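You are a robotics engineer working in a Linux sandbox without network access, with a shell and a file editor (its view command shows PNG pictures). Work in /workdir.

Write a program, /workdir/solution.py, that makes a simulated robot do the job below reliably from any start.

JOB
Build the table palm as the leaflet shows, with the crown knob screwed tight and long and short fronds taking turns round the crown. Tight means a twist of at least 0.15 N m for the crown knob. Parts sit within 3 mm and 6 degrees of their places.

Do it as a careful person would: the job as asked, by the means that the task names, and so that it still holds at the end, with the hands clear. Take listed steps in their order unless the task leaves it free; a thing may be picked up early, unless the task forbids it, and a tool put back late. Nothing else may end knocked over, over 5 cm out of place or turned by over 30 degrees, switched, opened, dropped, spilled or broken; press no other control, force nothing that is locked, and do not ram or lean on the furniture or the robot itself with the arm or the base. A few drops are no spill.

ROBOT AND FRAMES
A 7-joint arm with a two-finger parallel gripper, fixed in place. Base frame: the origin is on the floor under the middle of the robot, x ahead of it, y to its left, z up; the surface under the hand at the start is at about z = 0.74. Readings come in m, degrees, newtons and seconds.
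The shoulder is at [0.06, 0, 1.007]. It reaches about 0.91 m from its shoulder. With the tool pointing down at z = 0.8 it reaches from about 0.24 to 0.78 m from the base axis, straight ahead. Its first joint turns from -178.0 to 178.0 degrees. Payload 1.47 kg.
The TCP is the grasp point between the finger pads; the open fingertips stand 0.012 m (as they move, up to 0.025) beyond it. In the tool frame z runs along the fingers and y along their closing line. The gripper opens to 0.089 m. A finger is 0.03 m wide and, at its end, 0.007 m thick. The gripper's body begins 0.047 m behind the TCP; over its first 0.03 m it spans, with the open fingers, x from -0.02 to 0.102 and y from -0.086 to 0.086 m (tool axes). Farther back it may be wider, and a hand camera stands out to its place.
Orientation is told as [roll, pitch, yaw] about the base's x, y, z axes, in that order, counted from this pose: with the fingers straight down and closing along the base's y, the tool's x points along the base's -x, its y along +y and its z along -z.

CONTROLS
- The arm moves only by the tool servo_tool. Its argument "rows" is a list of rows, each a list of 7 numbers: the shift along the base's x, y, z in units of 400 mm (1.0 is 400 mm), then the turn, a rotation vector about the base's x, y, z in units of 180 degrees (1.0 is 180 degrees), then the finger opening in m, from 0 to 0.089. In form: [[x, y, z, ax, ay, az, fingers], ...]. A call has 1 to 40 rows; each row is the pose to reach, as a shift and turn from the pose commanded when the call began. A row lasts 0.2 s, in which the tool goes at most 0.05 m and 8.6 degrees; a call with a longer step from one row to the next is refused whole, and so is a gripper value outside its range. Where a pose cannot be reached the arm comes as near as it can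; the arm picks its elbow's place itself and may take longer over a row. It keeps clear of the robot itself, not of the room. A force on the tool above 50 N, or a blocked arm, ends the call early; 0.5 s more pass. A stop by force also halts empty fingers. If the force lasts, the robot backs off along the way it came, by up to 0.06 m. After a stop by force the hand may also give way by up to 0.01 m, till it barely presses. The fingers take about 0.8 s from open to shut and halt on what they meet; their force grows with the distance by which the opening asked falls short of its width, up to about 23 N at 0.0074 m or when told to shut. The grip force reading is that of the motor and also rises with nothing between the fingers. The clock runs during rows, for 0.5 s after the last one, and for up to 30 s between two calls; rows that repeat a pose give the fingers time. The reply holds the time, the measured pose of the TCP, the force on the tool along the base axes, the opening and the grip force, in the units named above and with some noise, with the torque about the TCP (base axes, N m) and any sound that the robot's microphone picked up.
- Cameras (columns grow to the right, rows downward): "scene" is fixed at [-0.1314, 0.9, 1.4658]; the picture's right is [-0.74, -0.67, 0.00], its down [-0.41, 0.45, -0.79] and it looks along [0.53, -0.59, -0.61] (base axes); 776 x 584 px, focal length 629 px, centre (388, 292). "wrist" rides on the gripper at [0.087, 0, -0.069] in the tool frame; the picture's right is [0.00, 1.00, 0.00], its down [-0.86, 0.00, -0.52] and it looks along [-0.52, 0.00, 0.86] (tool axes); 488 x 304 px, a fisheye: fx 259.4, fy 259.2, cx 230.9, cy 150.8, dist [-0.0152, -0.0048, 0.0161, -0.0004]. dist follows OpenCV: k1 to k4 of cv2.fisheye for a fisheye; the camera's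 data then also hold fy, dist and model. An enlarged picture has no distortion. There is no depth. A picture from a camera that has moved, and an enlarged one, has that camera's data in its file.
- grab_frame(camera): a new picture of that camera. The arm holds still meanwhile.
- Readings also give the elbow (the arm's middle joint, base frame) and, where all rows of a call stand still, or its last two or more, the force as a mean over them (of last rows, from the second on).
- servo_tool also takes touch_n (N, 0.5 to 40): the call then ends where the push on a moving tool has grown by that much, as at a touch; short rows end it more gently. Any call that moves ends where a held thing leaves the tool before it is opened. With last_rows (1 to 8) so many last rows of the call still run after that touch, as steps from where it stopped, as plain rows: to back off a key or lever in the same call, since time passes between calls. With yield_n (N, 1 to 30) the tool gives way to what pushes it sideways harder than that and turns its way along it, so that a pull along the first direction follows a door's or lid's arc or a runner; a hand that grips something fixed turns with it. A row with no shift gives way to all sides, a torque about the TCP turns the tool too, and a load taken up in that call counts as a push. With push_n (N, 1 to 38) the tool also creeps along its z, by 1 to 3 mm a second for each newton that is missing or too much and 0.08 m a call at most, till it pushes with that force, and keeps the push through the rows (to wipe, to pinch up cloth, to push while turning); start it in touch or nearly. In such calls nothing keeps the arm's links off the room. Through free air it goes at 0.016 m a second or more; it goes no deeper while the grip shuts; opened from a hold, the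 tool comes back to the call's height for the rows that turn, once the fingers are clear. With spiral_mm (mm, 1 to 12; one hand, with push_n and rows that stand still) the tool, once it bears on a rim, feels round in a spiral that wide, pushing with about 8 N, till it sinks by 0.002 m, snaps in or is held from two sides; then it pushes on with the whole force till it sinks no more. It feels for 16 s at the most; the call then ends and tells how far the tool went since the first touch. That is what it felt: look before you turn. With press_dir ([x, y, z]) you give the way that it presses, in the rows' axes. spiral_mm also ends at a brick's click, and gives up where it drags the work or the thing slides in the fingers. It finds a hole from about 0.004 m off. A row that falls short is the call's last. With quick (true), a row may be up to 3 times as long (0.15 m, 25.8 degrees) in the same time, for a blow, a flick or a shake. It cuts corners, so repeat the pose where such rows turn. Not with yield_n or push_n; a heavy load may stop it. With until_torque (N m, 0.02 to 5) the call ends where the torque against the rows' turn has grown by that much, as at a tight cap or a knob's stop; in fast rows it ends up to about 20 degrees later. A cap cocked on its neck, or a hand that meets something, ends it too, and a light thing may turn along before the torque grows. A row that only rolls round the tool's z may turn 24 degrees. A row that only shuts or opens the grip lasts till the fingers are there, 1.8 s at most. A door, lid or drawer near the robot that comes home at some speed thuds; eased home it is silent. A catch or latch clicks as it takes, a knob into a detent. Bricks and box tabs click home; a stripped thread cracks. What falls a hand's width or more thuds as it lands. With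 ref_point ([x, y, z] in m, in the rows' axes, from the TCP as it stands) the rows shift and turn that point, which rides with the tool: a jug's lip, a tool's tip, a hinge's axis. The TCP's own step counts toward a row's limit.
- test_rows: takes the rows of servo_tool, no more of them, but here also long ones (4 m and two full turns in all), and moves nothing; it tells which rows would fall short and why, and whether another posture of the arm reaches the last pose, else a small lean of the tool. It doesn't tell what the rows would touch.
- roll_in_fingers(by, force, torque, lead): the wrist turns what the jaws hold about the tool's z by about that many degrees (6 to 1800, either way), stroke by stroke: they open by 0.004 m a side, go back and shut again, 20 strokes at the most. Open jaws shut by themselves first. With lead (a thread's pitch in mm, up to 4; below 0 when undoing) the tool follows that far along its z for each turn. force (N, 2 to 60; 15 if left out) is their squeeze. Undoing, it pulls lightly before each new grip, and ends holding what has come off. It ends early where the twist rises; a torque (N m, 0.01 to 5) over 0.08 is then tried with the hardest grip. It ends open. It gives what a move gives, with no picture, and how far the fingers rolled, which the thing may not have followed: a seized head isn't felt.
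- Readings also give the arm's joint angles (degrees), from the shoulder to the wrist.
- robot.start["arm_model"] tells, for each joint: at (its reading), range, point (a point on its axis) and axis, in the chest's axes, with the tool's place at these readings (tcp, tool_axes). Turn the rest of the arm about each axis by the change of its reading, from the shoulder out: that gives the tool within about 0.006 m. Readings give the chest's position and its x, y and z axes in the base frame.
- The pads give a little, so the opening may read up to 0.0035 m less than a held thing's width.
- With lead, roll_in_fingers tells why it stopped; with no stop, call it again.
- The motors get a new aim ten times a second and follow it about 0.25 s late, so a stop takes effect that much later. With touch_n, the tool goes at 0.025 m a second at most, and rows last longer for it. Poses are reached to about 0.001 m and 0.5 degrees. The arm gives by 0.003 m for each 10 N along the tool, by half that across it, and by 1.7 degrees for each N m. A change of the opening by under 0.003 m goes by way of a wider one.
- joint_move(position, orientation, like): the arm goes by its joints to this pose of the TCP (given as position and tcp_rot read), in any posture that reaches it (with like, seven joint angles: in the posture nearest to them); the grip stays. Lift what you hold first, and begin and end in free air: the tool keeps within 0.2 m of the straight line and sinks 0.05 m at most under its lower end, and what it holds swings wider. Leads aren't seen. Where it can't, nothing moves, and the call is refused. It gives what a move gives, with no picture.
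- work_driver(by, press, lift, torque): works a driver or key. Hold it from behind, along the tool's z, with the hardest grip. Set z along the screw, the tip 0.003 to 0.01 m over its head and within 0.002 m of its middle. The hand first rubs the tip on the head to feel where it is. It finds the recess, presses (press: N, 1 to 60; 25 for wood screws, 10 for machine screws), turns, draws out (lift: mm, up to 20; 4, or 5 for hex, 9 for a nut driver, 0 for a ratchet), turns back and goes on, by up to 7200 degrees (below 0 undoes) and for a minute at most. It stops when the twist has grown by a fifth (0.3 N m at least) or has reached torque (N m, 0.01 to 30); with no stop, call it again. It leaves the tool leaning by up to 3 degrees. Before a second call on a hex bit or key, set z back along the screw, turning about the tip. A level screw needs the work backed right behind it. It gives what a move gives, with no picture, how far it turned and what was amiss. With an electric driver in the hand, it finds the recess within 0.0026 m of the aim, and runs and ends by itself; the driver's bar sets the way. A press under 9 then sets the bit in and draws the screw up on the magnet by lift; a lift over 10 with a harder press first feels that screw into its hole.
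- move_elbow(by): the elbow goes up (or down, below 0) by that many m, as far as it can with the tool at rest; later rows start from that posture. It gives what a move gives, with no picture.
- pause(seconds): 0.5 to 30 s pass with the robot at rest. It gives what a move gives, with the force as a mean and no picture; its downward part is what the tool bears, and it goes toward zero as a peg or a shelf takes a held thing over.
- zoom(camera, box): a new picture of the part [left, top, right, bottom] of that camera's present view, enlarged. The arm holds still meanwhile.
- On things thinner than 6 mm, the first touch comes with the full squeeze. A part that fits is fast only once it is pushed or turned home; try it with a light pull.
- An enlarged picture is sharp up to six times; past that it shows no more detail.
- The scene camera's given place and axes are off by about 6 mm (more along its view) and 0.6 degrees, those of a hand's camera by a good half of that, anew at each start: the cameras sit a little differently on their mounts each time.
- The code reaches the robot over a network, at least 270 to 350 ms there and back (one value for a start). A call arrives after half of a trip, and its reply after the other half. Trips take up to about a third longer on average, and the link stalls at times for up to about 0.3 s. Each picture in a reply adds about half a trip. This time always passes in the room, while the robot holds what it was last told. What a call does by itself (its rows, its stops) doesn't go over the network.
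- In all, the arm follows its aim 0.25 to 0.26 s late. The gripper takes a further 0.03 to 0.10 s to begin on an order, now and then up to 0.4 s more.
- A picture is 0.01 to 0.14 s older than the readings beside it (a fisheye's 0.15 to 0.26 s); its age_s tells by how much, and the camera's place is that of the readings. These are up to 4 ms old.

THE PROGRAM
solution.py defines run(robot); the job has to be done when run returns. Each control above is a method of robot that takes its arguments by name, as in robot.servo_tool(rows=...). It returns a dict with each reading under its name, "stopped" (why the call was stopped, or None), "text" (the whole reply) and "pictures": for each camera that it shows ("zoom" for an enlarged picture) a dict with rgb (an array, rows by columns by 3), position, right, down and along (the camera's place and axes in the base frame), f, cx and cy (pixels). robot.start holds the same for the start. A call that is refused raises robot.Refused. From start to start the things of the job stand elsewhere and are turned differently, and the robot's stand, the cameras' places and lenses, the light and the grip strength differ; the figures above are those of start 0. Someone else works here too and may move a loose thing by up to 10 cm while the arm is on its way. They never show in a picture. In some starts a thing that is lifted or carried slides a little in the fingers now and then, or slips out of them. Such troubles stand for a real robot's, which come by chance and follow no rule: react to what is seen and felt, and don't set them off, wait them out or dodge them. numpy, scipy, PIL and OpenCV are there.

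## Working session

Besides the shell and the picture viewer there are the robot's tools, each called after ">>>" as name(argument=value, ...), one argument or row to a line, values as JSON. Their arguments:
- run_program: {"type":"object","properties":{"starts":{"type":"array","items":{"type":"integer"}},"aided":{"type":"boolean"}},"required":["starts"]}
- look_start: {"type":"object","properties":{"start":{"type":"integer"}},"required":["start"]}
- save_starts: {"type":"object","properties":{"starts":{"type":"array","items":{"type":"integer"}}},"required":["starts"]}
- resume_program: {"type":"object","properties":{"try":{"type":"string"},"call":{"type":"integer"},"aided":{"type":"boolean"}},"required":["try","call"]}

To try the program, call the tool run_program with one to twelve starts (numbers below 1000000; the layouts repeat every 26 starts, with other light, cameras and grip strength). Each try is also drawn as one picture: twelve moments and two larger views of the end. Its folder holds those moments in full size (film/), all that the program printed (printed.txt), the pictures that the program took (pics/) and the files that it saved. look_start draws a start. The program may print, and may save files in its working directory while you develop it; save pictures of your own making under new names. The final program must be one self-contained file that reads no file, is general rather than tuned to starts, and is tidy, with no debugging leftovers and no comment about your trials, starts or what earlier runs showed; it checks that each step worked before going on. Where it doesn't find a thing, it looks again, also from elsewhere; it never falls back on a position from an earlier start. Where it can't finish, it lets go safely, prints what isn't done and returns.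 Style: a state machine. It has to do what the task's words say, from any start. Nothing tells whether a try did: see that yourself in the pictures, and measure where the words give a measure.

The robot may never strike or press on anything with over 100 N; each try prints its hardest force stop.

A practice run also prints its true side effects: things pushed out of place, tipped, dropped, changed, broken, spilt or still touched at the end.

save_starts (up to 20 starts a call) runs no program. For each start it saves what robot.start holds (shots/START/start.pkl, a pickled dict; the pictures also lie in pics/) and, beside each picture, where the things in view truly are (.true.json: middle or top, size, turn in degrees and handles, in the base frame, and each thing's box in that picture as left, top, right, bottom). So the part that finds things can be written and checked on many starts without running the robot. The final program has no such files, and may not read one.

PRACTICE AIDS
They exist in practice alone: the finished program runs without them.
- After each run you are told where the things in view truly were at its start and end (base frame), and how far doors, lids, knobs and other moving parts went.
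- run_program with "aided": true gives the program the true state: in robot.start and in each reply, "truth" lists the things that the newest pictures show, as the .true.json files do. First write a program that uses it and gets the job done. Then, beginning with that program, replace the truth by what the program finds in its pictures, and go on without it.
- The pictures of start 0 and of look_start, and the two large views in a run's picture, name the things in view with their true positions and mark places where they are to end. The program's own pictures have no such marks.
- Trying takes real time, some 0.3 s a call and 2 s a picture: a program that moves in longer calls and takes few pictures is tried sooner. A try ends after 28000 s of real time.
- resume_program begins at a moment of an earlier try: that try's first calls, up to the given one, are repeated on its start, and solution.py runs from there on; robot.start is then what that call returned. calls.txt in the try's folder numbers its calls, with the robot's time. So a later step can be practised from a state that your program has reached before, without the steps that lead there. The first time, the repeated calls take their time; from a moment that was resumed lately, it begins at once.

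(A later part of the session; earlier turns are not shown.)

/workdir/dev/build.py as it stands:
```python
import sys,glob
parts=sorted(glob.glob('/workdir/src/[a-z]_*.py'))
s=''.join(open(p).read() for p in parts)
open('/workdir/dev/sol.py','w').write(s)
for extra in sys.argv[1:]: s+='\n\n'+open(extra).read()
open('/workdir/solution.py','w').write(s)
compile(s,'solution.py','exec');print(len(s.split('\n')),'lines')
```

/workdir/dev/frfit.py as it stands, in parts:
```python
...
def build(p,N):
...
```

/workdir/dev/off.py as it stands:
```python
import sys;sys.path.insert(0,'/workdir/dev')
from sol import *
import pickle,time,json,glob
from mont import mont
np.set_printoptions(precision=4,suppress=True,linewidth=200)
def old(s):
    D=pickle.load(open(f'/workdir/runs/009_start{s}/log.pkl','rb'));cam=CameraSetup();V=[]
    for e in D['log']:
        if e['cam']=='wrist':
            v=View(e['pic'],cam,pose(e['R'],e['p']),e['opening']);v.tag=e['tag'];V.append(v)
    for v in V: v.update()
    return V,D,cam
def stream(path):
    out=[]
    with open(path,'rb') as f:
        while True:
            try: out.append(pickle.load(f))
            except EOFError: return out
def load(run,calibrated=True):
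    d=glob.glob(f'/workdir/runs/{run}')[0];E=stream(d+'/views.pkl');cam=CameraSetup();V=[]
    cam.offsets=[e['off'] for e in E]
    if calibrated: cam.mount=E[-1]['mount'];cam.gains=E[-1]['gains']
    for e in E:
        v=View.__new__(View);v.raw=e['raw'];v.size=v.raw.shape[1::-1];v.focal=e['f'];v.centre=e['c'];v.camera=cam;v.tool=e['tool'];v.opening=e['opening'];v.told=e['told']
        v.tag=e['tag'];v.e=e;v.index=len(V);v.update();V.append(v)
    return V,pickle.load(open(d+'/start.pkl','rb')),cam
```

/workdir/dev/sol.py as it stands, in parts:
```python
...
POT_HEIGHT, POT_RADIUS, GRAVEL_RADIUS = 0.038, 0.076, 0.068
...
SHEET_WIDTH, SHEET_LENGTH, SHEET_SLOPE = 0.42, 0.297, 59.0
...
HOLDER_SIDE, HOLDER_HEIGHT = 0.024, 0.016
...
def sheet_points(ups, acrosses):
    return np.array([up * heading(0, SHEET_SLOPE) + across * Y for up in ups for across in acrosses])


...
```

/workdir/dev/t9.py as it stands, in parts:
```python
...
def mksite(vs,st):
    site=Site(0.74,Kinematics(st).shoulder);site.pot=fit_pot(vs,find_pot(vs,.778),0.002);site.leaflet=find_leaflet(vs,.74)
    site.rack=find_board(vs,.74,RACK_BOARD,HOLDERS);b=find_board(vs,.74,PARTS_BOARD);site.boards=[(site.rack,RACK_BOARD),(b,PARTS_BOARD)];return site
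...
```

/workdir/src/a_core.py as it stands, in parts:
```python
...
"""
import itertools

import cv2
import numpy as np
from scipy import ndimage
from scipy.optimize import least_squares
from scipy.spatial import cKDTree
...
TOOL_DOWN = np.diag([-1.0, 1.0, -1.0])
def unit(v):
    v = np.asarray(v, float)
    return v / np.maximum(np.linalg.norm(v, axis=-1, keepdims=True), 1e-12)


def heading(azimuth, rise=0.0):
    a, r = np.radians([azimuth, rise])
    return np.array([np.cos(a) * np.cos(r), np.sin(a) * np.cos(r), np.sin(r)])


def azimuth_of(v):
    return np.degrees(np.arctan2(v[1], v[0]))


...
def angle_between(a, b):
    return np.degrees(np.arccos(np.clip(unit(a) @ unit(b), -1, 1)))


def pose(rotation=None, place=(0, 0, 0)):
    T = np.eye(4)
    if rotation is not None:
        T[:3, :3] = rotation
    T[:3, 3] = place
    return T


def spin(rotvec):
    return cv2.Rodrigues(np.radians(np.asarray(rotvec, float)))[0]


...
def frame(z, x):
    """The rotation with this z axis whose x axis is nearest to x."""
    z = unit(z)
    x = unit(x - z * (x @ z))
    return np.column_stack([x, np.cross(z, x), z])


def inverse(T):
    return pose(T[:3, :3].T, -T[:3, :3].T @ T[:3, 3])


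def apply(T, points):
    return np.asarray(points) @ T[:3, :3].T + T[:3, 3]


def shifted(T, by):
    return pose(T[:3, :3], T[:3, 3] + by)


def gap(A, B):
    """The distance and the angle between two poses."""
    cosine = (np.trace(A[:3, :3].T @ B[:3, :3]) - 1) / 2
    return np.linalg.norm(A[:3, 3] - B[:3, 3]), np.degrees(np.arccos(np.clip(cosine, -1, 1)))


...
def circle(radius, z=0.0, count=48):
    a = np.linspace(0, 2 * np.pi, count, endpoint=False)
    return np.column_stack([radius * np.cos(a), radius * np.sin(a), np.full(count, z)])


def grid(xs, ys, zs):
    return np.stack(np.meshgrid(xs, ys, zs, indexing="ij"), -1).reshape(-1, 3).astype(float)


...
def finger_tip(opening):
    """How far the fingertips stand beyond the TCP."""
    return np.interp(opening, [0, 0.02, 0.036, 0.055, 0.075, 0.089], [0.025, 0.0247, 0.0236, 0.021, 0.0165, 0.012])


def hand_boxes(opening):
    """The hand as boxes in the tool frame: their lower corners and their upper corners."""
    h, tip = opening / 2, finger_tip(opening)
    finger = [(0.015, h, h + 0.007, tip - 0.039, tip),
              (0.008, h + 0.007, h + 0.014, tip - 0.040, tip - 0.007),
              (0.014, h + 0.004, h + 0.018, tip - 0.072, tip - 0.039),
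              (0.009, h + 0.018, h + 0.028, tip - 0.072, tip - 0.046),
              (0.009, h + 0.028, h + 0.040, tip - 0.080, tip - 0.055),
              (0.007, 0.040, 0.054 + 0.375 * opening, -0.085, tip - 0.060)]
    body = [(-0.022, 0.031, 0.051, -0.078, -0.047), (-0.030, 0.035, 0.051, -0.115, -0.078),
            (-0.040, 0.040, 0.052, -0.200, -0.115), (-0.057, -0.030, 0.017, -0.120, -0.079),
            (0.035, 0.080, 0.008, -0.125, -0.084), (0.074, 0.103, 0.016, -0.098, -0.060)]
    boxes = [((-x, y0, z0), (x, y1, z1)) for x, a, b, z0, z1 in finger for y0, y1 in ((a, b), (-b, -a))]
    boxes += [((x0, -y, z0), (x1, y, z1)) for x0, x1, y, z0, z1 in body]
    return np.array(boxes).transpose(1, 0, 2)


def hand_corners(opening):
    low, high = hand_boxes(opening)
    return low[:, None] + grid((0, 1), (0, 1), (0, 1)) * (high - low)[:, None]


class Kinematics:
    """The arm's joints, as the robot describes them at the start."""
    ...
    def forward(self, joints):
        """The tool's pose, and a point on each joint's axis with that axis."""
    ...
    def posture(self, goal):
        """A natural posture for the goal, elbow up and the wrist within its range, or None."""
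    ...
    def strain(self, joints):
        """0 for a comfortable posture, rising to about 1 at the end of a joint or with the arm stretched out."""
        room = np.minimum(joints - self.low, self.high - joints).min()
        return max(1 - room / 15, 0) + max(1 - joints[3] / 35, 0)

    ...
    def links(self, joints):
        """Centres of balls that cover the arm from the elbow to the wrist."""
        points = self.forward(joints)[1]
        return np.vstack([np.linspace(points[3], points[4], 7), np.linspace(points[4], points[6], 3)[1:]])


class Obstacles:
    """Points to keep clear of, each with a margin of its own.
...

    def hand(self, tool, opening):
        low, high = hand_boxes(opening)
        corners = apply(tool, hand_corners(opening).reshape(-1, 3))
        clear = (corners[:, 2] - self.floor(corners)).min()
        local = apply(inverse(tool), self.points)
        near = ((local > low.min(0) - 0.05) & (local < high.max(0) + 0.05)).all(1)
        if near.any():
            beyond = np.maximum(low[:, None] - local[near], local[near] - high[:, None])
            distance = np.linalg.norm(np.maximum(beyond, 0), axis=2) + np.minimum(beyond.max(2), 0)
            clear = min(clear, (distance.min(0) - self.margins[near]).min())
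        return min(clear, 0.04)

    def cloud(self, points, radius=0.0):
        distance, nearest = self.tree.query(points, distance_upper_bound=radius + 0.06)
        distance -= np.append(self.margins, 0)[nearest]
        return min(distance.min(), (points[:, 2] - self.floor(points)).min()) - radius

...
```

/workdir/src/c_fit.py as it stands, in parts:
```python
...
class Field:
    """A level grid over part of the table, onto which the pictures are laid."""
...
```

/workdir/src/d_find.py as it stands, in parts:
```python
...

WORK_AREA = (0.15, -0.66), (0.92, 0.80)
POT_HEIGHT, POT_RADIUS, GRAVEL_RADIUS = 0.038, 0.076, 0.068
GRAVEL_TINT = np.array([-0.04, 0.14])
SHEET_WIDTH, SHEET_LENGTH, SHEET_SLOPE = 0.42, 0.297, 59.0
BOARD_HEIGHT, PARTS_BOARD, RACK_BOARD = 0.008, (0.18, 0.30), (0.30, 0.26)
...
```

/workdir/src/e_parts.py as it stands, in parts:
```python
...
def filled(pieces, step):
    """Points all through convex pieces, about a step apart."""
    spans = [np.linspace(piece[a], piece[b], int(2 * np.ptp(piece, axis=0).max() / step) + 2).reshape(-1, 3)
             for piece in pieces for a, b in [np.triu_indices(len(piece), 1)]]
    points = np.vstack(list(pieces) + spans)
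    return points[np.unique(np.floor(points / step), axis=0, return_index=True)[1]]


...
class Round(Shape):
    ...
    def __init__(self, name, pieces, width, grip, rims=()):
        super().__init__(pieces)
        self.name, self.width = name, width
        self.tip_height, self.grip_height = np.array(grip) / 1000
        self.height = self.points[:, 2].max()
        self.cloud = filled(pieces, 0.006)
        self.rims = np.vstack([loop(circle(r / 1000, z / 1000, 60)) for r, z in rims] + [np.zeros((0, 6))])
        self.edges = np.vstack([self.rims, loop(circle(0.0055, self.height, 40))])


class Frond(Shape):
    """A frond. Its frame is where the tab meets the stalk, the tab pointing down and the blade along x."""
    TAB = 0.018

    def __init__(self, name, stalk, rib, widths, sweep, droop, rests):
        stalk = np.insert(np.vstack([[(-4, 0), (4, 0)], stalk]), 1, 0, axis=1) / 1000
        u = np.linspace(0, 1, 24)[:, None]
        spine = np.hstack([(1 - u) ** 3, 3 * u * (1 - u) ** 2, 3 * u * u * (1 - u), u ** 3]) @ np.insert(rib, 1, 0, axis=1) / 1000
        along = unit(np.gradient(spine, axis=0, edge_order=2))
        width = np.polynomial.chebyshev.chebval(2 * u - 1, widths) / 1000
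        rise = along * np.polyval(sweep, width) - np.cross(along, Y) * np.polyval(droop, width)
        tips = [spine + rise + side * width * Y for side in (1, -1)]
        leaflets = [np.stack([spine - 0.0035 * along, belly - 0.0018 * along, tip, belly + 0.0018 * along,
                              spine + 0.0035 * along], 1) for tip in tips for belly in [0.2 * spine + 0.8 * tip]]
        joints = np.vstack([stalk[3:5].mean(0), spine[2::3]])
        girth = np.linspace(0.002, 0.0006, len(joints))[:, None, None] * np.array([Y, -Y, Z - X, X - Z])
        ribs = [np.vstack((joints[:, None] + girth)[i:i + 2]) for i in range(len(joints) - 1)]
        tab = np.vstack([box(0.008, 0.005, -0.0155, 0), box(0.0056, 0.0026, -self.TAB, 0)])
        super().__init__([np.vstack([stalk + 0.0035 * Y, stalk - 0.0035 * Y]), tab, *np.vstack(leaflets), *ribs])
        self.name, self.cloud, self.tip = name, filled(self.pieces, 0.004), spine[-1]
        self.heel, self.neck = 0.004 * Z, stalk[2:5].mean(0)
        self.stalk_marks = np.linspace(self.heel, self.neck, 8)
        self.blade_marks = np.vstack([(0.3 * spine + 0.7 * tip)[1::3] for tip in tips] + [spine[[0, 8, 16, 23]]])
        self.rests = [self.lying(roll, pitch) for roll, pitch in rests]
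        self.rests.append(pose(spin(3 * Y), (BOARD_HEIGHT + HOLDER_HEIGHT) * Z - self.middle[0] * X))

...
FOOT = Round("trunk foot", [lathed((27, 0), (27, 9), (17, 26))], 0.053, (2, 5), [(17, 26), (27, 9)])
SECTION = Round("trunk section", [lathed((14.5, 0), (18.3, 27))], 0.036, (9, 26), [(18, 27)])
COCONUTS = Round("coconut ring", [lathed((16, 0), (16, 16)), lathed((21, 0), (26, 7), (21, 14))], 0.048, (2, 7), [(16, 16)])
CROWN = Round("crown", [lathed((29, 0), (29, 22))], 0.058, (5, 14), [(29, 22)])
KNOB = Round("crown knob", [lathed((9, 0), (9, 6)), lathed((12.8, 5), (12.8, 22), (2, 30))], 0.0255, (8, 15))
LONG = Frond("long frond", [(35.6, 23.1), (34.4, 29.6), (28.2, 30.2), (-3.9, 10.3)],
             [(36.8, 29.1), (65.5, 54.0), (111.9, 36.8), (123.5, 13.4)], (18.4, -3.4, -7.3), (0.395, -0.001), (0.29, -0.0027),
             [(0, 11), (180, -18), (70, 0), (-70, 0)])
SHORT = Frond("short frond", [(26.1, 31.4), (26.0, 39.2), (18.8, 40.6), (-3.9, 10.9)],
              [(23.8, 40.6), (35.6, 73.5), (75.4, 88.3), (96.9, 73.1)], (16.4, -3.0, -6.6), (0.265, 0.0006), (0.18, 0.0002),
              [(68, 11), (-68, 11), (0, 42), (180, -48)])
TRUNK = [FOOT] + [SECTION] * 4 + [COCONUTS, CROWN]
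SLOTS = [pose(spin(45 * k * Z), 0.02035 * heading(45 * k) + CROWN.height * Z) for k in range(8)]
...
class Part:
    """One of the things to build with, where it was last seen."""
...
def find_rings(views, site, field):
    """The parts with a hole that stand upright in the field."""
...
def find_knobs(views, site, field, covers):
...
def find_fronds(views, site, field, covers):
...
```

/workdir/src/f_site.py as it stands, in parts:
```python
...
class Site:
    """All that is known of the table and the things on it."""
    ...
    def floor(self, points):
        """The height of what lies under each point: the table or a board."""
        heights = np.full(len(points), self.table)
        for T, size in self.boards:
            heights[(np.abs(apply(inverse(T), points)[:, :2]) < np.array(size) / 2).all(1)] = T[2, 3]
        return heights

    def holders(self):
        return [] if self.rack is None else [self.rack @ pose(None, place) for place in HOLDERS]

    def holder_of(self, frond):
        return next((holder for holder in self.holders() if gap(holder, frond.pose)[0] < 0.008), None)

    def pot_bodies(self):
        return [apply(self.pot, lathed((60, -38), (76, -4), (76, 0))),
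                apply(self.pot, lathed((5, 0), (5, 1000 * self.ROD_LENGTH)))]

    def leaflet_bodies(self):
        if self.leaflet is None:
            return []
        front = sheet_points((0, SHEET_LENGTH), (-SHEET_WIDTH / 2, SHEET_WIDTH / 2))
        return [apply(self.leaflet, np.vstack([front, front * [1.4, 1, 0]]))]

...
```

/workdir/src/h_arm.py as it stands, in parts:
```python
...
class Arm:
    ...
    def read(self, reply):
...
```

View /workdir/start0/pics/000_scene.png

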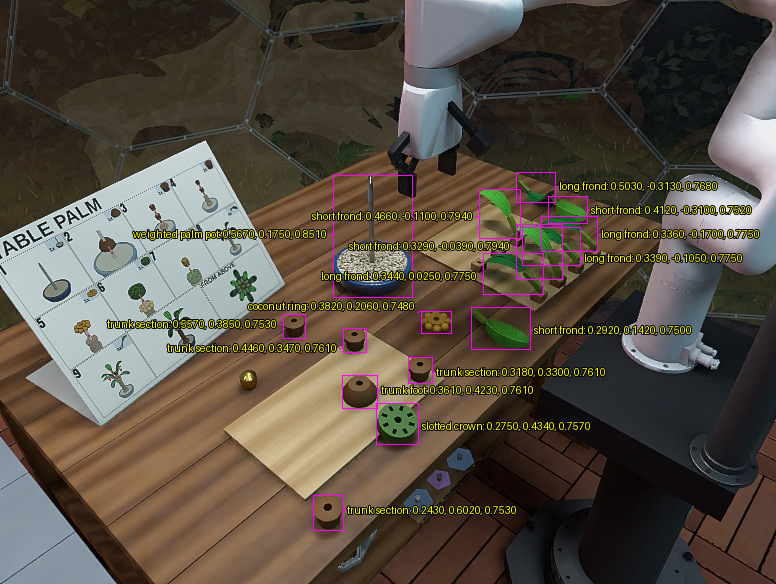

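```bash
cd /workdir; cat dev/t9.py; cat dev/mont.py; ls runs | tr '\n' ' '; ls shots; python -c "
import pickle
s=pickle.load(open('runs/011_start0/start.pkl','rb'))
t=s['truth']
print(type(t), t.keys() if isinstance(t,dict) else '')
for x in (t['things'] if isinstance(t,dict) else t): print({k:v for k,v in x.items() if k!='box'})
"; head -5 runs/011_start0/calls.log
```

```text
from off import *
def things(st):
    T=st['truth'];return T['things'] if isinstance(T,dict) else T
def mksite(vs,st):
    site=Site(0.74,Kinematics(st).shoulder);site.pot=fit_pot(vs,find_pot(vs,.778),0.002);site.leaflet=find_leaflet(vs,.74)
    site.rack=find_board(vs,.74,RACK_BOARD,HOLDERS);b=find_board(vs,.74,PARTS_BOARD);site.boards=[(site.rack,RACK_BOARD),(b,PARTS_BOARD)];return site
def report(found,T,names):
    T=[t for t in T if any(n in t['name'] for n in names)];out=[];used=set()
    for p in found:
        i=min(range(len(T)),key=lambda i:np.linalg.norm(p.middle-T[i]['centre']));t=T[i];d=(p.middle-t['centre'])*1000
        ok=np.linalg.norm(d)<6 and p.kind.name in t['name'];used|={i} if ok else set()
        ex=''
        if isinstance(p.kind,Frond):
            ex=f" y{wrap(azimuth_of(p.pose[:3,0])-t['yaw']):.0f} t{angle_between(p.pose[:3,2],Z)-t['tilt']:.0f}"
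        out.append(f"{p.kind.name.split()[-1 if 'trunk' in p.kind.name else 0][:4]} {p.quality:.2f} {np.linalg.norm(d):.1f}{ex}" if ok else f"BAD {p.kind.name} {p.quality:.2f} {p.middle.round(3)} near {t['name']} {np.linalg.norm(d):.0f}")
    return ' | '.join(out+[f"MISS {t['name']} {t['centre']}" for i,t in enumerate(T) if i not in used])
if __name__=='__main__':
  for s in map(int,sys.argv[2:]):
    V,st,cam=load(f'011_start{s}');vs=V[:11];T=things(st);t0=time.time()
    try: site=pickle.load(open(f'site{s}.pkl','rb'))
    except: site=mksite(vs,st);pickle.dump(site,open(f'site{s}.pkl','wb'))
    t1=time.time();R=find_rings(vs,site,Field(*WORK_AREA,0.0015));t2=time.time()
    cov=site.fixtures()[:3]+[b for p in R for b in p.bodies]
    if 'r' in sys.argv[1]:
        K=find_knobs(vs,site,Field(*WORK_AREA,0.002),cov);t3=time.time()
        print(s,f'{t1-t0:.1f} {t2-t1:.1f} {t3-t2:.1f}s',report(R,T,('trunk','coco','slotted')),'K',[(k.middle.round(3),round(float(k.quality),2)) for k in K],flush=True)
    if 'f' in sys.argv[1]:
        t3=time.time();F=find_fronds(vs,site,Field(*WORK_AREA,0.004),cov);print(s,f'{time.time()-t3:.1f}s',report(F,T,('frond',)),flush=True)
import sys,numpy as np
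from PIL import Image, ImageDraw
def mont(ims,cols,out,labels=None,scale=1):
    ims=[Image.fromarray(i) if isinstance(i,np.ndarray) else (Image.open(i) if isinstance(i,str) else i) for i in ims]
    if scale!=1: ims=[i.resize((int(i.width*scale),int(i.height*scale)),Image.LANCZOS) for i in ims]
    w=max(i.width for i in ims);h=max(i.height for i in ims);rows=-(-len(ims)//cols)
    M=Image.new('RGB',(w*cols,h*rows));d=ImageDraw.Draw(M)
    for k,i in enumerate(ims):
        M.paste(i,((k%cols)*w,(k//cols)*h))
        if labels: d.text(((k%cols)*w+3,(k//cols)*h+3),str(labels[k]),fill=(255,255,0))
    M.save(out)
if __name__=='__main__':
    fs=sys.argv[4:]; mont(fs,int(sys.argv[2]),sys.argv[1],[f.split('/')[-1][:-4] for f in fs],float(sys.argv[3]))
002_start9 003_start0 004_start0 005_start0 006_start0 007_start1 008_start0 009_start11 009_start2 009_start4 009_start9 010_start0 010_start9 011_start0 011_start1 011_start10 011_start11 011_start12 011_start2 011_start3 011_start4 011_start5 011_start6 011_start8 011_start9 0
1
10
11
12
2
3
4
5
6
7
8
9
<class 'list'> 
{'name': 'weighted palm pot', 'centre': [0.567, 0.175, 0.851], 'size': [0.152, 0.152, 0.222], 'yaw': 162.0, 'tilt': 0, 'foot_top_z': [0.74, 0.962]}
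{'name': 'trunk foot', 'centre': [0.361, 0.423, 0.761], 'size': [0.054, 0.051, 0.026], 'yaw': 94.0, 'tilt': 0, 'foot_top_z': [0.748, 0.774]}
{'name': 'trunk section', 'centre': [0.446, 0.347, 0.761], 'size': [0.037, 0.035, 0.027], 'yaw': -179.0, 'tilt': 0, 'foot_top_z': [0.748, 0.775]}
{'name': 'trunk section', 'centre': [0.557, 0.385, 0.753], 'size': [0.037, 0.035, 0.027], 'yaw': 161.0, 'tilt': 0, 'foot_top_z': [0.74, 0.767]}
{'name': 'trunk section', 'centre': [0.318, 0.33, 0.761], 'size': [0.037, 0.035, 0.027], 'yaw': -145.0, 'tilt': 0, 'foot_top_z': [0.748, 0.775]}
{'name': 'trunk section', 'centre': [0.243, 0.602, 0.753], 'size': [0.037, 0.035, 0.027], 'yaw': -34.0, 'tilt': 0, 'foot_top_z': [0.74, 0.767]}
{'name': 'coconut ring', 'centre': [0.382, 0.206, 0.748], 'size': [0.052, 0.052, 0.016], 'yaw': -93.0, 'tilt': 0, 'foot_top_z': [0.74, 0.756]}
{'name': 'slotted crown', 'centre': [0.275, 0.434, 0.757], 'size': [0.058, 0.058, 0.022], 'yaw': 73.0, 'tilt': 14, 'foot_top_z': [0.738, 0.776]}
{'name': 'long frond', 'centre': [0.344, 0.025, 0.775], 'size': [0.129, 0.052, 0.061], 'yaw': -2.0, 'tilt': 3, 'foot_top_z': [0.741, 0.809]}
{'name': 'short frond', 'centre': [0.292, 0.142, 0.75], 'size': [0.103, 0.046, 0.098], 'yaw': -153.0, 'tilt': 70, 'foot_top_z': [0.703, 0.798]}
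{'name': 'long frond', 'centre': [0.339, -0.105, 0.775], 'size': [0.129, 0.052, 0.061], 'yaw': -2.0, 'tilt': 3, 'foot_top_z': [0.741, 0.809]}
{'name': 'short frond', 'centre': [0.329, -0.039, 0.794], 'size': [0.103, 0.046, 0.098], 'yaw': -2.0, 'tilt': 3, 'foot_top_z': [0.743, 0.846]}
{'name': 'long frond', 'centre': [0.503, -0.313, 0.768], 'size': [0.129, 0.052, 0.061], 'yaw': 157.0, 'tilt': 160, 'foot_top_z': [0.716, 0.82]}
{'name': 'short frond', 'centre': [0.412, -0.31, 0.752], 'size': [0.103, 0.046, 0.098], 'yaw': -167.0, 'tilt': 74, 'foot_top_z': [0.712, 0.792]}
{'name': 'long frond', 'centre': [0.336, -0.17, 0.775], 'size': [0.129, 0.052, 0.061], 'yaw': -2.0, 'tilt': 3, 'foot_top_z': [0.741, 0.809]}
{'name': 'short frond', 'centre': [0.466, -0.11, 0.794], 'size': [0.103, 0.046, 0.098], 'yaw': -2.0, 'tilt': 3, 'foot_top_z': [0.743, 0.846]}
1 survey servo_tool {'rows': 15} t 3.8 [0.1513, 0.3442, 1.1197] [0.3, 16.8, -105.0] F [-0.5, 0.1, 0.3] M [-0.01, -0.02, 0.02] w 0.0888 0.0  ["joints allow a turn about the tool's z of: [170.0, -230.0]"]
2 survey servo_tool {'rows': 1} t 4.8 [0.1514, 0.3442, 1.1197] [0.2, 16.8, -105.0] F [-0.03, 0.31, -0.05] M [0.05, -0.02, -0.02] w 0.0888 0.1  ["joints allow a turn about the tool's z of: [170.0, -230.0]"]
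3 survey zoom {'camera': 'wrist', 'box': [96, 0, 365, 237]} t None None None F None M None w None None  
4 survey servo_tool {'rows': 6} t 7.3 [0.319, 0.2476, 1.1204] [-0.1, 16.7, -135.9] F [-0.3, 0.0, -0.3] M [0.01, 0.02, 0.0] w 0.0888 0.1  ["joints allow a turn about the tool's z of: [190.0, -230.0]"]
5 survey servo_tool {'rows': 1} t 8.3 [0.3187, 0.2479, 1.1204] [0.0, 16.7, -135.8] F [-0.21, -0.16, 0.14] M [0.01, 0.04, 0.01] w 0.0888 0.0  ["joints allow a turn about the tool's z of: [190.0, -230.0]"]
```

```bash
cd /workdir; python - <<'E'
import re
p='src/a_core.py'; s=open(p).read()
s=s.replace('''        corners = apply(tool, hand_corners(opening).reshape(-1, 3))
        clear = (corners[:, 2] - self.floor(corners)).min()
''','''        corners = apply(tool, hand_corners(opening).reshape(-1, 3))
        heights = corners[:, 2] - self.floor(corners)
        clear = min(heights[16:].min(), max(heights[:16].min(), 6 * heights[:16].min() - 0.003))
''')
s=s.replace('''    def hand(self, tool, opening):
''','''    def hand(self, tool, opening):
        """The hand's least distance from them. The fingertips may come close to the ground."""
''')
s=s.replace('''def hand_boxes(opening):''','''@functools.lru_cache(256)
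def hand_boxes(opening):''')
s=s.replace('import itertools\n','import functools\nimport itertools\n').replace('from scipy import ndimage\n','')
open(p,'w').write(s)

p='src/e_parts.py'; s=open(p).read()
s=s.replace('''        self.cloud = filled(pieces, 0.006)
''','''        top = np.linalg.norm(self.points[self.points[:, 2] == self.height, :2], axis=1).max()
        self.cloud = np.vstack([filled(pieces, 0.006)] + [circle(r, self.height, 40) for r in np.arange(top, 0, -0.004)])
''')
s=s.replace('''        self.heel, self.neck = 0.004 * Z, stalk[2:5].mean(0)
''','''        self.heel, self.neck = 0.004 * Z, stalk[2:5].mean(0)
        self.blade_cloud = filled(self.pieces[2:], 0.004)
''')
open(p,'w').write(s)

p='src/f_site.py'; s=open(p).read()
s+='''
    def move_pot(self, T):
        for part in self.built:
            part.pose = shifted(part.pose, T[:3, 3] - self.pot[:3, 3])
        self.pot = T

    def seat(self):
        """The height at which the next part of the trunk comes to rest."""
        return self.pot[2, 3] + sum(part.kind.height for part in self.built if part.kind in TRUNK)

    def planted(self):
        return [part for part in self.built if isinstance(part.kind, Frond)]

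    def canopy(self, points):
        """Heights that are safe even if someone has moved the pot or a part."""
        heights = np.full(len(points), self.table + 0.115)
        if self.pot is not None:
            top = max([self.pot[2, 3] + self.ROD_LENGTH] + [part.cloud[:, 2].max() for part in self.built])
            near = np.linalg.norm(points[:, :2] - self.pot[:2, 3], axis=1) < (0.25 if self.planted() else 0.135)
            heights[near] = top + 0.008
        return heights

    def obstacles(self, without=None):
        column = np.vstack([circle(0.07, z, 24) for z in np.arange(0.75, 1.11, 0.02)]) + self.shoulder * [1, 1, 0]
        clouds = [(column, 0.01)]
        if self.pot is None:
            return Obstacles(clouds, lambda points: self.table + 0.235, self.canopy)
        bowl = np.vstack([circle(r, 0, 80) for r in np.arange(POT_RADIUS, 0, -0.008)] + [circle(0.07, -0.018, 80)])
        clouds += [(apply(self.pot, bowl), 0.002),
                   (apply(self.pot, grid([0], [0], np.arange(0, self.ROD_LENGTH, 0.004))), self.ROD_RADIUS)]
        if self.leaflet is not None:
            sheet = sheet_points(np.linspace(0, SHEET_LENGTH, 20), np.linspace(-SHEET_WIDTH / 2, SHEET_WIDTH / 2, 28))
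            clouds.append((apply(self.leaflet, np.vstack([sheet, sheet[::3] * [1.4, 1, 0]])), 0.012))
        for T, (length, width) in self.boards:
            rim = grid(np.linspace(-0.5, 0.5, 61), np.linspace(-0.5, 0.5, 61), [0])
            clouds.append((apply(T, rim[np.abs(rim).max(1) == 0.5] * [length, width, 0] - 0.003 * Z), 0.001))
        side = np.linspace(-HOLDER_SIDE / 2, HOLDER_SIDE / 2, 6)
        clouds += [(apply(holder, grid(side, side, (0, -0.008))), 0.0) for holder in self.holders()]
        clouds += [(part.cloud, 0.0) for part in self.loose + self.built if part is not without]
        return Obstacles(clouds, self.floor, self.canopy)

    def covers(self, part=None):
        """Bodies that may hide this part, or be taken for it."""
        return self.pot_bodies() + self.leaflet_bodies() + [
            body for other in self.loose + self.built
            if other is not part and (part is None or np.linalg.norm(other.middle - part.middle) < 0.25)
            for body in other.bodies]
'''
open(p,'w').write(s)
E
python - <<'E'
import sys;sys.path.insert(0,'/workdir/dev')
import subprocess;print(subprocess.run('python /workdir/dev/build.py',shell=True,capture_output=True,text=True))
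from off import *
st=pickle.load(open('/workdir/runs/011_start0/start.pkl','rb'));K=Kinematics(st)
T,p,a=K.forward(K.zero);print(apply(inverse(T),p)*1000); print(np.linalg.norm(np.diff(p,axis=0),axis=1))
for k in (LONG,SHORT,FOOT,SECTION,COCONUTS,CROWN,KNOB): print(k.name,len(k.cloud),k.middle*1000)
t=time.time();[K.posture(pose(TOOL_DOWN@spin(100*Z),[.5,.1,.8])) for _ in range(20)];print((time.time()-t)/20)
E
grep -n "roll_in\|spiral\|sound\|thud\|click" -r runs/00[678]*/printed.txt | cut -c1-330 | head -20
```

```text
CompletedProcess(args='python /workdir/dev/build.py', returncode=0, stdout='1279 lines\n', stderr='')
[[ 356.3011 -202.1219   13.1   ]
 [ 356.3011 -202.1219   13.1   ]
 [ 389.937  -273.8051 -269.    ]
 [ 346.7233 -246.4267 -281.1   ]
 [  60.7228  -45.6696 -246.8   ]
 [  60.7228  -45.6696 -246.8   ]
 [   0.        0.     -149.8   ]]
[0.     0.293  0.0526 0.3511 0.     0.1232]
long frond 519 [60.682   0.     12.3941]
short frond 447 [47.8807  0.     31.0161]
trunk foot 516 [ 0.  0. 13.]
trunk section 368 [ 0.   0.  13.5]
coconut ring 376 [0. 0. 8.]
crown 672 [ 0.  0. 11.]
crown knob 152 [ 0.  0. 15.]
0.006901168823242187
```

```bash
cd /workdir; cat > src/g_plan.py <<'E'


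# ---------------------------------------------------------------- choosing how to hold a part and where to put it

class Hold:
    """A way to hold a part: the tool's pose in the part's frame, and the part's width between the fingers."""

    def __init__(self, rotation, contact, aside, depth, width, cost):
        """The contact lies aside of the pads' middle line and by depth within the fingertips."""
        self.grasp = pose(rotation, contact + rotation @ [-aside, 0, depth - finger_tip(width)])
        self.width, self.cost = width, cost


@functools.lru_cache(None)
def upright_holds(kind):
    """Across a round part that stands on the table, from above or leaning."""
    holds = []
    for azimuth, tilt in itertools.product(range(0, 360, 15), (0, 10, 20, 30, 40, -10, -20)):
        aside = -np.clip(0.0004 * tilt, -0.008, 0.008)
        _, cosine, sine = heading(90, abs(tilt))
        depth = (kind.grip_height - kind.tip_height - (0.015 - abs(aside)) * sine) / cosine
        holds.append(Hold(frame(heading(azimuth, tilt - 90), heading(azimuth, tilt)), kind.grip_height * Z,
                          aside, depth, kind.width, abs(tilt) / 8))
    return holds


def spares_blade(kind, hold):
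    blade = Obstacles([(kind.blade_cloud, 0.0)], lambda points: -1.0, None)
    return all(blade.hand(backed(hold.grasp, back), hold.width + 0.012) > 0.002 for back in (0, 0.02, 0.05))


@functools.lru_cache(None)
def flank_holds(kind):
    """On the two flanks of a frond's stalk, from any side."""
    holds, stalk = [], np.linspace(kind.heel, kind.neck, 24)
    for lean, share, aside, depth in itertools.product(range(-180, 180, 10), (0.3, 0.45, 0.6), (-0.005, 0, 0.005),
                                                       (0.006, 0.011, 0.016)):
        for camera in (1, -1):
            hold = Hold(frame(heading(0, lean - 90), camera * heading(0, lean)), kind.heel + share * (kind.neck - kind.heel),
                        aside, depth, Frond.THICKNESS, 0.0)
            on_pad = apply(inverse(hold.grasp), stalk)
            covered = ((np.abs(on_pad[:, 0]) < 0.013) & (on_pad[:, 2] < finger_tip(hold.width) - 0.001)).mean()
            hold.cost = 600 * max(0.022 - covered * np.linalg.norm(kind.neck - kind.heel), 0) + 4 * share
            if spares_blade(kind, hold):
                holds.append(hold)
    return holds


@functools.lru_cache(None)
def edge_holds(kind):
    """On the back and the belly of a frond's stalk, for a frond that lies on its side."""
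    holds, along = [], unit(kind.neck - kind.heel)
    for side, camera, lean, share, aside, depth in itertools.product(
            (1, -1), (1, -1), range(0, 61, 10), (0.5, 0.65), (-0.008, -0.004, 0, 0.004, 0.008), (0.002, 0.005, 0.008)):
        _, cosine, sine = heading(90, lean)
        rotation = frame(-cosine * side * Y - sine * along, camera * (cosine * along - sine * side * Y))
        hold = Hold(rotation, kind.heel + share * (kind.neck - kind.heel), aside, depth, Frond.BREADTH,
                    8 + 500 * (0.008 - depth) + 200 * abs(aside))
        if spares_blade(kind, hold):
            holds.append(hold)
    return holds


def backed(tool, distance):
    return shifted(tool, -distance * tool[:3, 2])


def tightness(room):
    """The cost of having only so much room."""
    return np.inf if room < 0 else 12 * max(1 - room / 0.008, 0) ** 2 + 2 * max(1 - room / 0.025, 0)


class Plan:
    """How to pick a part up, and the pose to bring it to."""

    def __init__(self, hold, opening, goal, cost):
        self.hold, self.opening, self.goal, self.cost = hold, opening, goal, cost


class Planner:
    """Finds the holds that leave the hand most room, both where a part lies and where it is to go."""
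    APPROACH = 0.055

    def __init__(self, arm, site, part, failed):
        self.arm, self.site, self.part = arm, site, part
        self.failed = [tool for tool in failed if gap(tool, part.pose)[0] < 0.1]
        self.obstacles = site.obstacles(without=part)

    def room(self, tool, opening):
        room = np.inf
        for back in (0, 0.012, 0.03, self.APPROACH):
            room = min(room, self.obstacles.hand(backed(tool, back), opening) + 0.1 * back)
            if room < 0:
                break
        return room

    def effort(self, *tools):
        """The cost of the arm's postures for these tool poses."""
        model, cost = self.arm.joints_model, 0.0
        for tool in tools:
            joints = model.posture(tool)
            if joints is None or self.obstacles.cloud(model.links(joints), Obstacles.LINK_RADIUS) < 0.01:
                return np.inf
            cost = max(cost, 12 * model.strain(joints) ** 2 + abs(joints[6]) / 120 + abs(joints[2]) / 15)
        return cost

    def picks(self, holds):
        """The holds that the hand has room for where the part lies, with opening and cost, the cheapest first."""
        picks = []
        for hold in holds:
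            tool = self.part.pose @ hold.grasp
            if tool[2, 2] > -0.4:
                continue
            repeats = sum(gap(tool, other)[0] < 0.015 and gap(tool, other)[1] < 25 for other in self.failed)
            cost, opening = min((extra + tightness(self.room(tool, hold.width + spare)), hold.width + spare)
                                for spare, extra in ((0.016, 0), (0.009, 3)))
            if np.isfinite(cost):
                picks.append((cost + hold.cost + 10 * repeats, opening, hold))
        return sorted(picks, key=lambda pick: pick[0])

    def best(self, holds, goals, limit=np.inf, room_at_goal=True):
        """The cheapest plan that brings the part to one of the goals, or None."""
        best, tried = None, 0
        for cost, opening, hold in self.picks(holds):
            if cost >= limit or tried > 60:
                break
            ends = [(tightness(self.room(goal @ hold.grasp, hold.width + 0.009)) if room_at_goal else 0.0, goal)
                    for goal in goals if (goal @ hold.grasp)[2, 2] < -0.3]
            ends = sorted((end for end in ends if cost + end[0] < limit), key=lambda end: end[0])
            if not ends:
                continue
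            tool = self.part.pose @ hold.grasp
            cost += self.effort(tool, backed(tool, self.APPROACH))
            tried += 1 if np.isfinite(cost) else 0.1
            for extra, goal in ends:
                if cost + extra < limit:
                    end = goal @ hold.grasp
                    total = cost + extra + self.effort(end, shifted(end, 0.06 * Z))
                    if total < limit:
                        best, limit = Plan(hold, opening, goal, total), total
        return best

    def holds(self):
        kind = self.part.kind
        if isinstance(kind, Frond):
            return flank_holds(kind) if abs(self.part.pose[2, 1]) < 0.7 else edge_holds(kind)
        return upright_holds(kind)

    def on_rod(self, height):
        return [pose(spin(yaw * Z), [*self.site.pot[:2, 3], height]) for yaw in range(0, 360, 30)]

    def to_thread(self):
        return self.best(self.holds(), self.on_rod(self.site.pot[2, 3] + Site.ROD_LENGTH))

    def to_screw(self):
        straight = [hold for hold in self.holds() if hold.grasp[2, 2] < -0.999]
        return self.best(straight, self.on_rod(self.site.pot[2, 3] + Site.ROD_LENGTH))

    def to_plant(self):
        return self.best(self.holds(), self.site.free_slots(self.part.kind), limit=45)

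    def to_park(self):
        """Into an empty holder, from where the frond can be taken in another hold."""
        taken = [self.site.holder_of(part) for part in self.site.loose]
        goals = [holder @ pose(spin(yaw * Z)) for holder in self.site.holders() for yaw in (0, 180)
                 if not any(other is not None and gap(other, holder)[0] < 0.01 for other in taken)]
        blade = self.part.kind.blade_cloud
        return self.best(self.holds(), [goal for goal in goals if self.obstacles.cloud(apply(goal, blade)) > 0.006])

    def free_places(self, radius, count):
        """The places on the open table, in easy reach, that have most room round them."""
        shoulder = self.site.shoulder * [1, 1, 0] + self.site.table * Z
        places = np.array([shoulder + r * heading(azimuth) for r in np.arange(0.3, 0.61, 0.03) for azimuth in range(-45, 61, 3)])
        places = places[places[:, 0] > TABLE_EDGE + radius + 0.03]
        places[:, 2] = self.site.floor(places)
        level = np.array([np.ptp(self.site.floor(place + circle(radius, count=16))) == 0 for place in places])
        standing = self.obstacles.points[self.obstacles.points[:, 2] > self.site.table + BOARD_HEIGHT + 0.002]
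        room = cKDTree(standing[:, :2]).query(places[:, :2])[0]
        score = np.minimum(room, radius + 0.07) - 0.06 * ~level - 0.03 * np.linalg.norm(places - self.part.middle, axis=1)
        chosen = []
        for place in places[np.argsort(-score)]:
            if len(chosen) < count and all(np.linalg.norm(place - other) > 0.08 for other in chosen):
                chosen.append(place)
        return chosen

    def to_move(self):
        """To a free place, lying as it does, and a frond with its tab towards the robot."""
        part, goals = self.part, []
        for place in self.free_places(np.ptp(part.kind.points, axis=0).max() / 2, 2):
            outward = azimuth_of(place - self.site.shoulder)
            for turn in (0, 30, -30) if isinstance(part.kind, Frond) else range(0, 360, 45):
                goal = pose(spin((outward + turn - azimuth_of(part.pose[:3, 0])) * Z) @ part.pose[:3, :3])
                goals.append(shifted(goal, place - apply(goal, part.kind.middle) * [1, 1, 0]
                                     - apply(goal, part.kind.points)[:, 2].min() * Z))
        return self.best(self.holds(), goals)
E
python - <<'E'
p='/workdir/src/e_parts.py'; s=open(p).read()
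s=s.replace("    TAB = 0.018\n","    TAB, THICKNESS, BREADTH = 0.018, 0.008, 0.011\n")
open(p,'w').write(s)
p='/workdir/src/d_find.py'; s=open(p).read()
s=s.replace("WORK_AREA = (0.15, -0.66), (0.92, 0.80)\n","WORK_AREA = (0.15, -0.66), (0.92, 0.80)\nTABLE_HEIGHT, TABLE_EDGE = 0.74, 0.205\n")
open(p,'w').write(s)
p='/workdir/src/f_site.py'; s=open(p).read()
s=s.replace('''    def canopy(self, points):''','''    def crown(self):
        return next(part for part in self.built if part.kind is CROWN)

    def slots(self):
        return [self.crown().pose @ slot for slot in SLOTS]

    def free_slots(self, kind):
        """The empty slots that this kind of frond may take, long and short taking turns."""
        slots = self.slots()
        taken = {min(range(8), key=lambda k: gap(slots[k], frond.pose)[0]): frond.kind for frond in self.planted()}
        return [slot for k, slot in enumerate(slots)
                if k not in taken and all((k - j) % 2 == (other is not kind) for j, other in taken.items())]

    def canopy(self, points):''')
open(p,'w').write(s)
E
cat > dev/t11.py <<'E'
from off import *
from t9 import things,mksite
import os
class FakeArm: pass
def scene(s):
    V,st,cam=load(f'011_start{s}');vs=V[:11]
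    fn=f'scene{s}.pkl'
    names={k.name:k for k in TRUNK+[KNOB,LONG,SHORT]}
    if not os.path.exists(fn):
        site=mksite(vs,st);R=find_rings(vs,site,Field(*WORK_AREA,0.0015));site.loose=R;cov=site.covers()
        site.loose=R+find_knobs(vs,site,Field(*WORK_AREA,0.002),cov)+find_fronds(vs,site,Field(*WORK_AREA,0.004),cov)
        pickle.dump((site.pot,site.leaflet,site.rack,site.boards,[(p.kind.name,p.pose) for p in site.loose]),open(fn,'wb'))
    site=Site(.74,Kinematics(st).shoulder);site.pot,site.leaflet,site.rack,site.boards,L=pickle.load(open(fn,'rb'))
    site.loose=[Part(names[n],T) for n,T in L];arm=FakeArm();arm.joints_model=Kinematics(st)
    return site,arm,V,st
def desc(pl,part,site):
    if pl is None: return 'NONE'
    tool=part.pose@pl.hold.grasp;g=pl.hold.grasp;tip=apply(g,finger_tip(pl.hold.width)*Z)*1000
    return f'c{pl.cost:.0f} tilt{angle_between(tool[:3,2],-Z):.0f}/{angle_between((pl.goal@g)[:3,2],-Z):.0f} o{(pl.opening-pl.hold.width)*1000:.0f}'+(f' tip({tip[0]:.0f},{tip[1]:.0f},{tip[2]:.0f}) cam{"out" if g[0,0]>0 else "in"} zx{g[0,2]:.1f}' if isinstance(part.kind,Frond) else '')
if __name__=='__main__':
  for s in map(int,sys.argv[1:]):
    site,arm,V,st=scene(s);out=[];t0=time.time()
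    for kind in TRUNK+[KNOB]+[LONG]*4+[SHORT]*4:
        c=[p for p in site.loose if p.kind is kind]
        if not c: out.append('missing '+kind.name);continue
        part=max(c,key=lambda p:site.holder_of(p) is None);P=Planner(arm,site,part,[])
        pl=P.to_screw() if kind is KNOB else P.to_plant() if isinstance(kind,Frond) else P.to_thread()
        r=np.linalg.norm((part.middle-site.shoulder)[:2])
        if isinstance(kind,Frond) or pl is None or pl.cost>8: out.append(f"{kind.name[:5]} r{r:.2f} {'H' if site.holder_of(part) is not None else 'up%.1f'%part.pose[2,2]} "+desc(pl,part,site)+('' if pl else ' park '+(desc(P.to_park(),part,site) if isinstance(kind,Frond) else '')+' move '+desc(P.to_move(),part,site)))
        site.loose.remove(part)
        site.built.append(Part(kind,(pl.goal if pl else site.free_slots(kind)[0]) if isinstance(kind,Frond) else pose(None,[*site.pot[:2,3],site.seat()])))
    print(s,f'{time.time()-t0:.0f}s','\n   '.join(out),flush=True)
E
python dev/build.py; cd dev; (python t11.py 0 1 > a.txt 2>&1 & python t11.py 2 3 > b.txt 2>&1; wait); cat a.txt b.txt
```

```text
1488 lines
Still running in the background as job /tmp/bash_jobs.1000/df7fec83abc8 (pid 3600).
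```

```bash
cd /workdir/dev; cat a.txt b.txt; ps aux | grep t11 | head -3
```

```text
0 217s long  r0.54 up-0.9 NONE park NONE move c5 tilt6/6 o16 tip(8,0,17) camin zx-0.3
   long  r0.30 H c9 tilt14/10 o16 tip(14,0,13) camout zx-0.2
   long  r0.32 H c5 tilt24/20 o16 tip(13,0,9) camout zx-0.3
   long  r0.29 H c13 tilt15/10 o16 tip(14,0,13) camout zx-0.2
   short r0.27 up0.4 NONE park NONE move NONE
   short r0.47 up0.3 NONE park c17 tilt25/66 o16 tip(15,-2,25) camout zx-0.3 move c13 tilt18/18 o16 tip(15,-5,25) camin zx-0.1
   short r0.42 H c15 tilt6/10 o16 tip(10,0,17) camout zx0.2
   short r0.27 H NONE park NONE move NONE
1 268s long  r0.39 up1.0 c4 tilt4/10 o16 tip(21,0,10) camin zx0.2
   long  r0.58 up1.0 c5 tilt13/0 o16 tip(20,0,9) camout zx0.0
   long  r0.41 H c5 tilt5/0 o16 tip(15,0,9) camout zx0.0
   long  r0.44 H c5 tilt15/10 o16 tip(19,0,12) camout zx-0.2
   short r0.52 H c15 tilt6/10 o16 tip(10,0,17) camout zx0.2
   short r0.50 H c15 tilt6/10 o16 tip(10,0,17) camout zx0.2
   short r0.37 H c16 tilt6/10 o16 tip(10,0,17) camout zx0.2
   short r0.51 H c16 tilt6/10 o16 tip(10,0,17) camout zx0.2
2 371s crown r0.21 up1.0 NONE park  move c9 tilt30/30 o16
   long  r0.43 up1.0 c4 tilt10/0 o16 tip(15,0,9) camin zx0.0
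   long  r0.60 up-1.0 NONE park NONE move c3 tilt12/12 o16 tip(8,0,17) camout zx-0.3
   long  r0.30 H c12 tilt14/10 o16 tip(14,0,13) camout zx-0.2
   long  r0.36 H c5 tilt5/0 o16 tip(15,0,9) camout zx0.0
   short r0.33 up0.3 NONE park c15 tilt37/58 o16 tip(15,-2,24) camout zx-0.4 move c13 tilt37/37 o16 tip(9,-1,16) camout zx-0.4
   short r0.45 H c15 tilt6/10 o16 tip(10,0,17) camout zx0.2
   short r0.47 H c16 tilt5/10 o16 tip(10,0,17) camout zx0.2
   short r0.32 H NONE park c4 tilt15/10 o16 tip(1,0,9) camout zx-0.2 move c3 tilt15/15 o16 tip(1,0,9) camout zx-0.2
agent     3632  0.0  0.0   4320  2628 ?        S    20:32   0:00 grep t11
```

```bash
cd /workdir; pkill -f t11.py; ls runs/006_start0 runs/007_start1 runs/008_start0 | head -40; grep -n -i "frond\|short\|long" runs/00[678]*/printed.txt | cut -c1-250 | head -20; tail -30 runs/008_start0/printed.txt | cut -c1-250
```

```text
runs/006_start0:
calls.txt
film
film.png
log.pkl
out.txt
pics
printed.txt
solution.py

runs/007_start1:
calls.txt
film
film.png
out.txt
pics
printed.txt
solution.py

runs/008_start0:
calls.txt
film
film.png
log.pkl
out.txt
pics
printed.txt
solution.py
```

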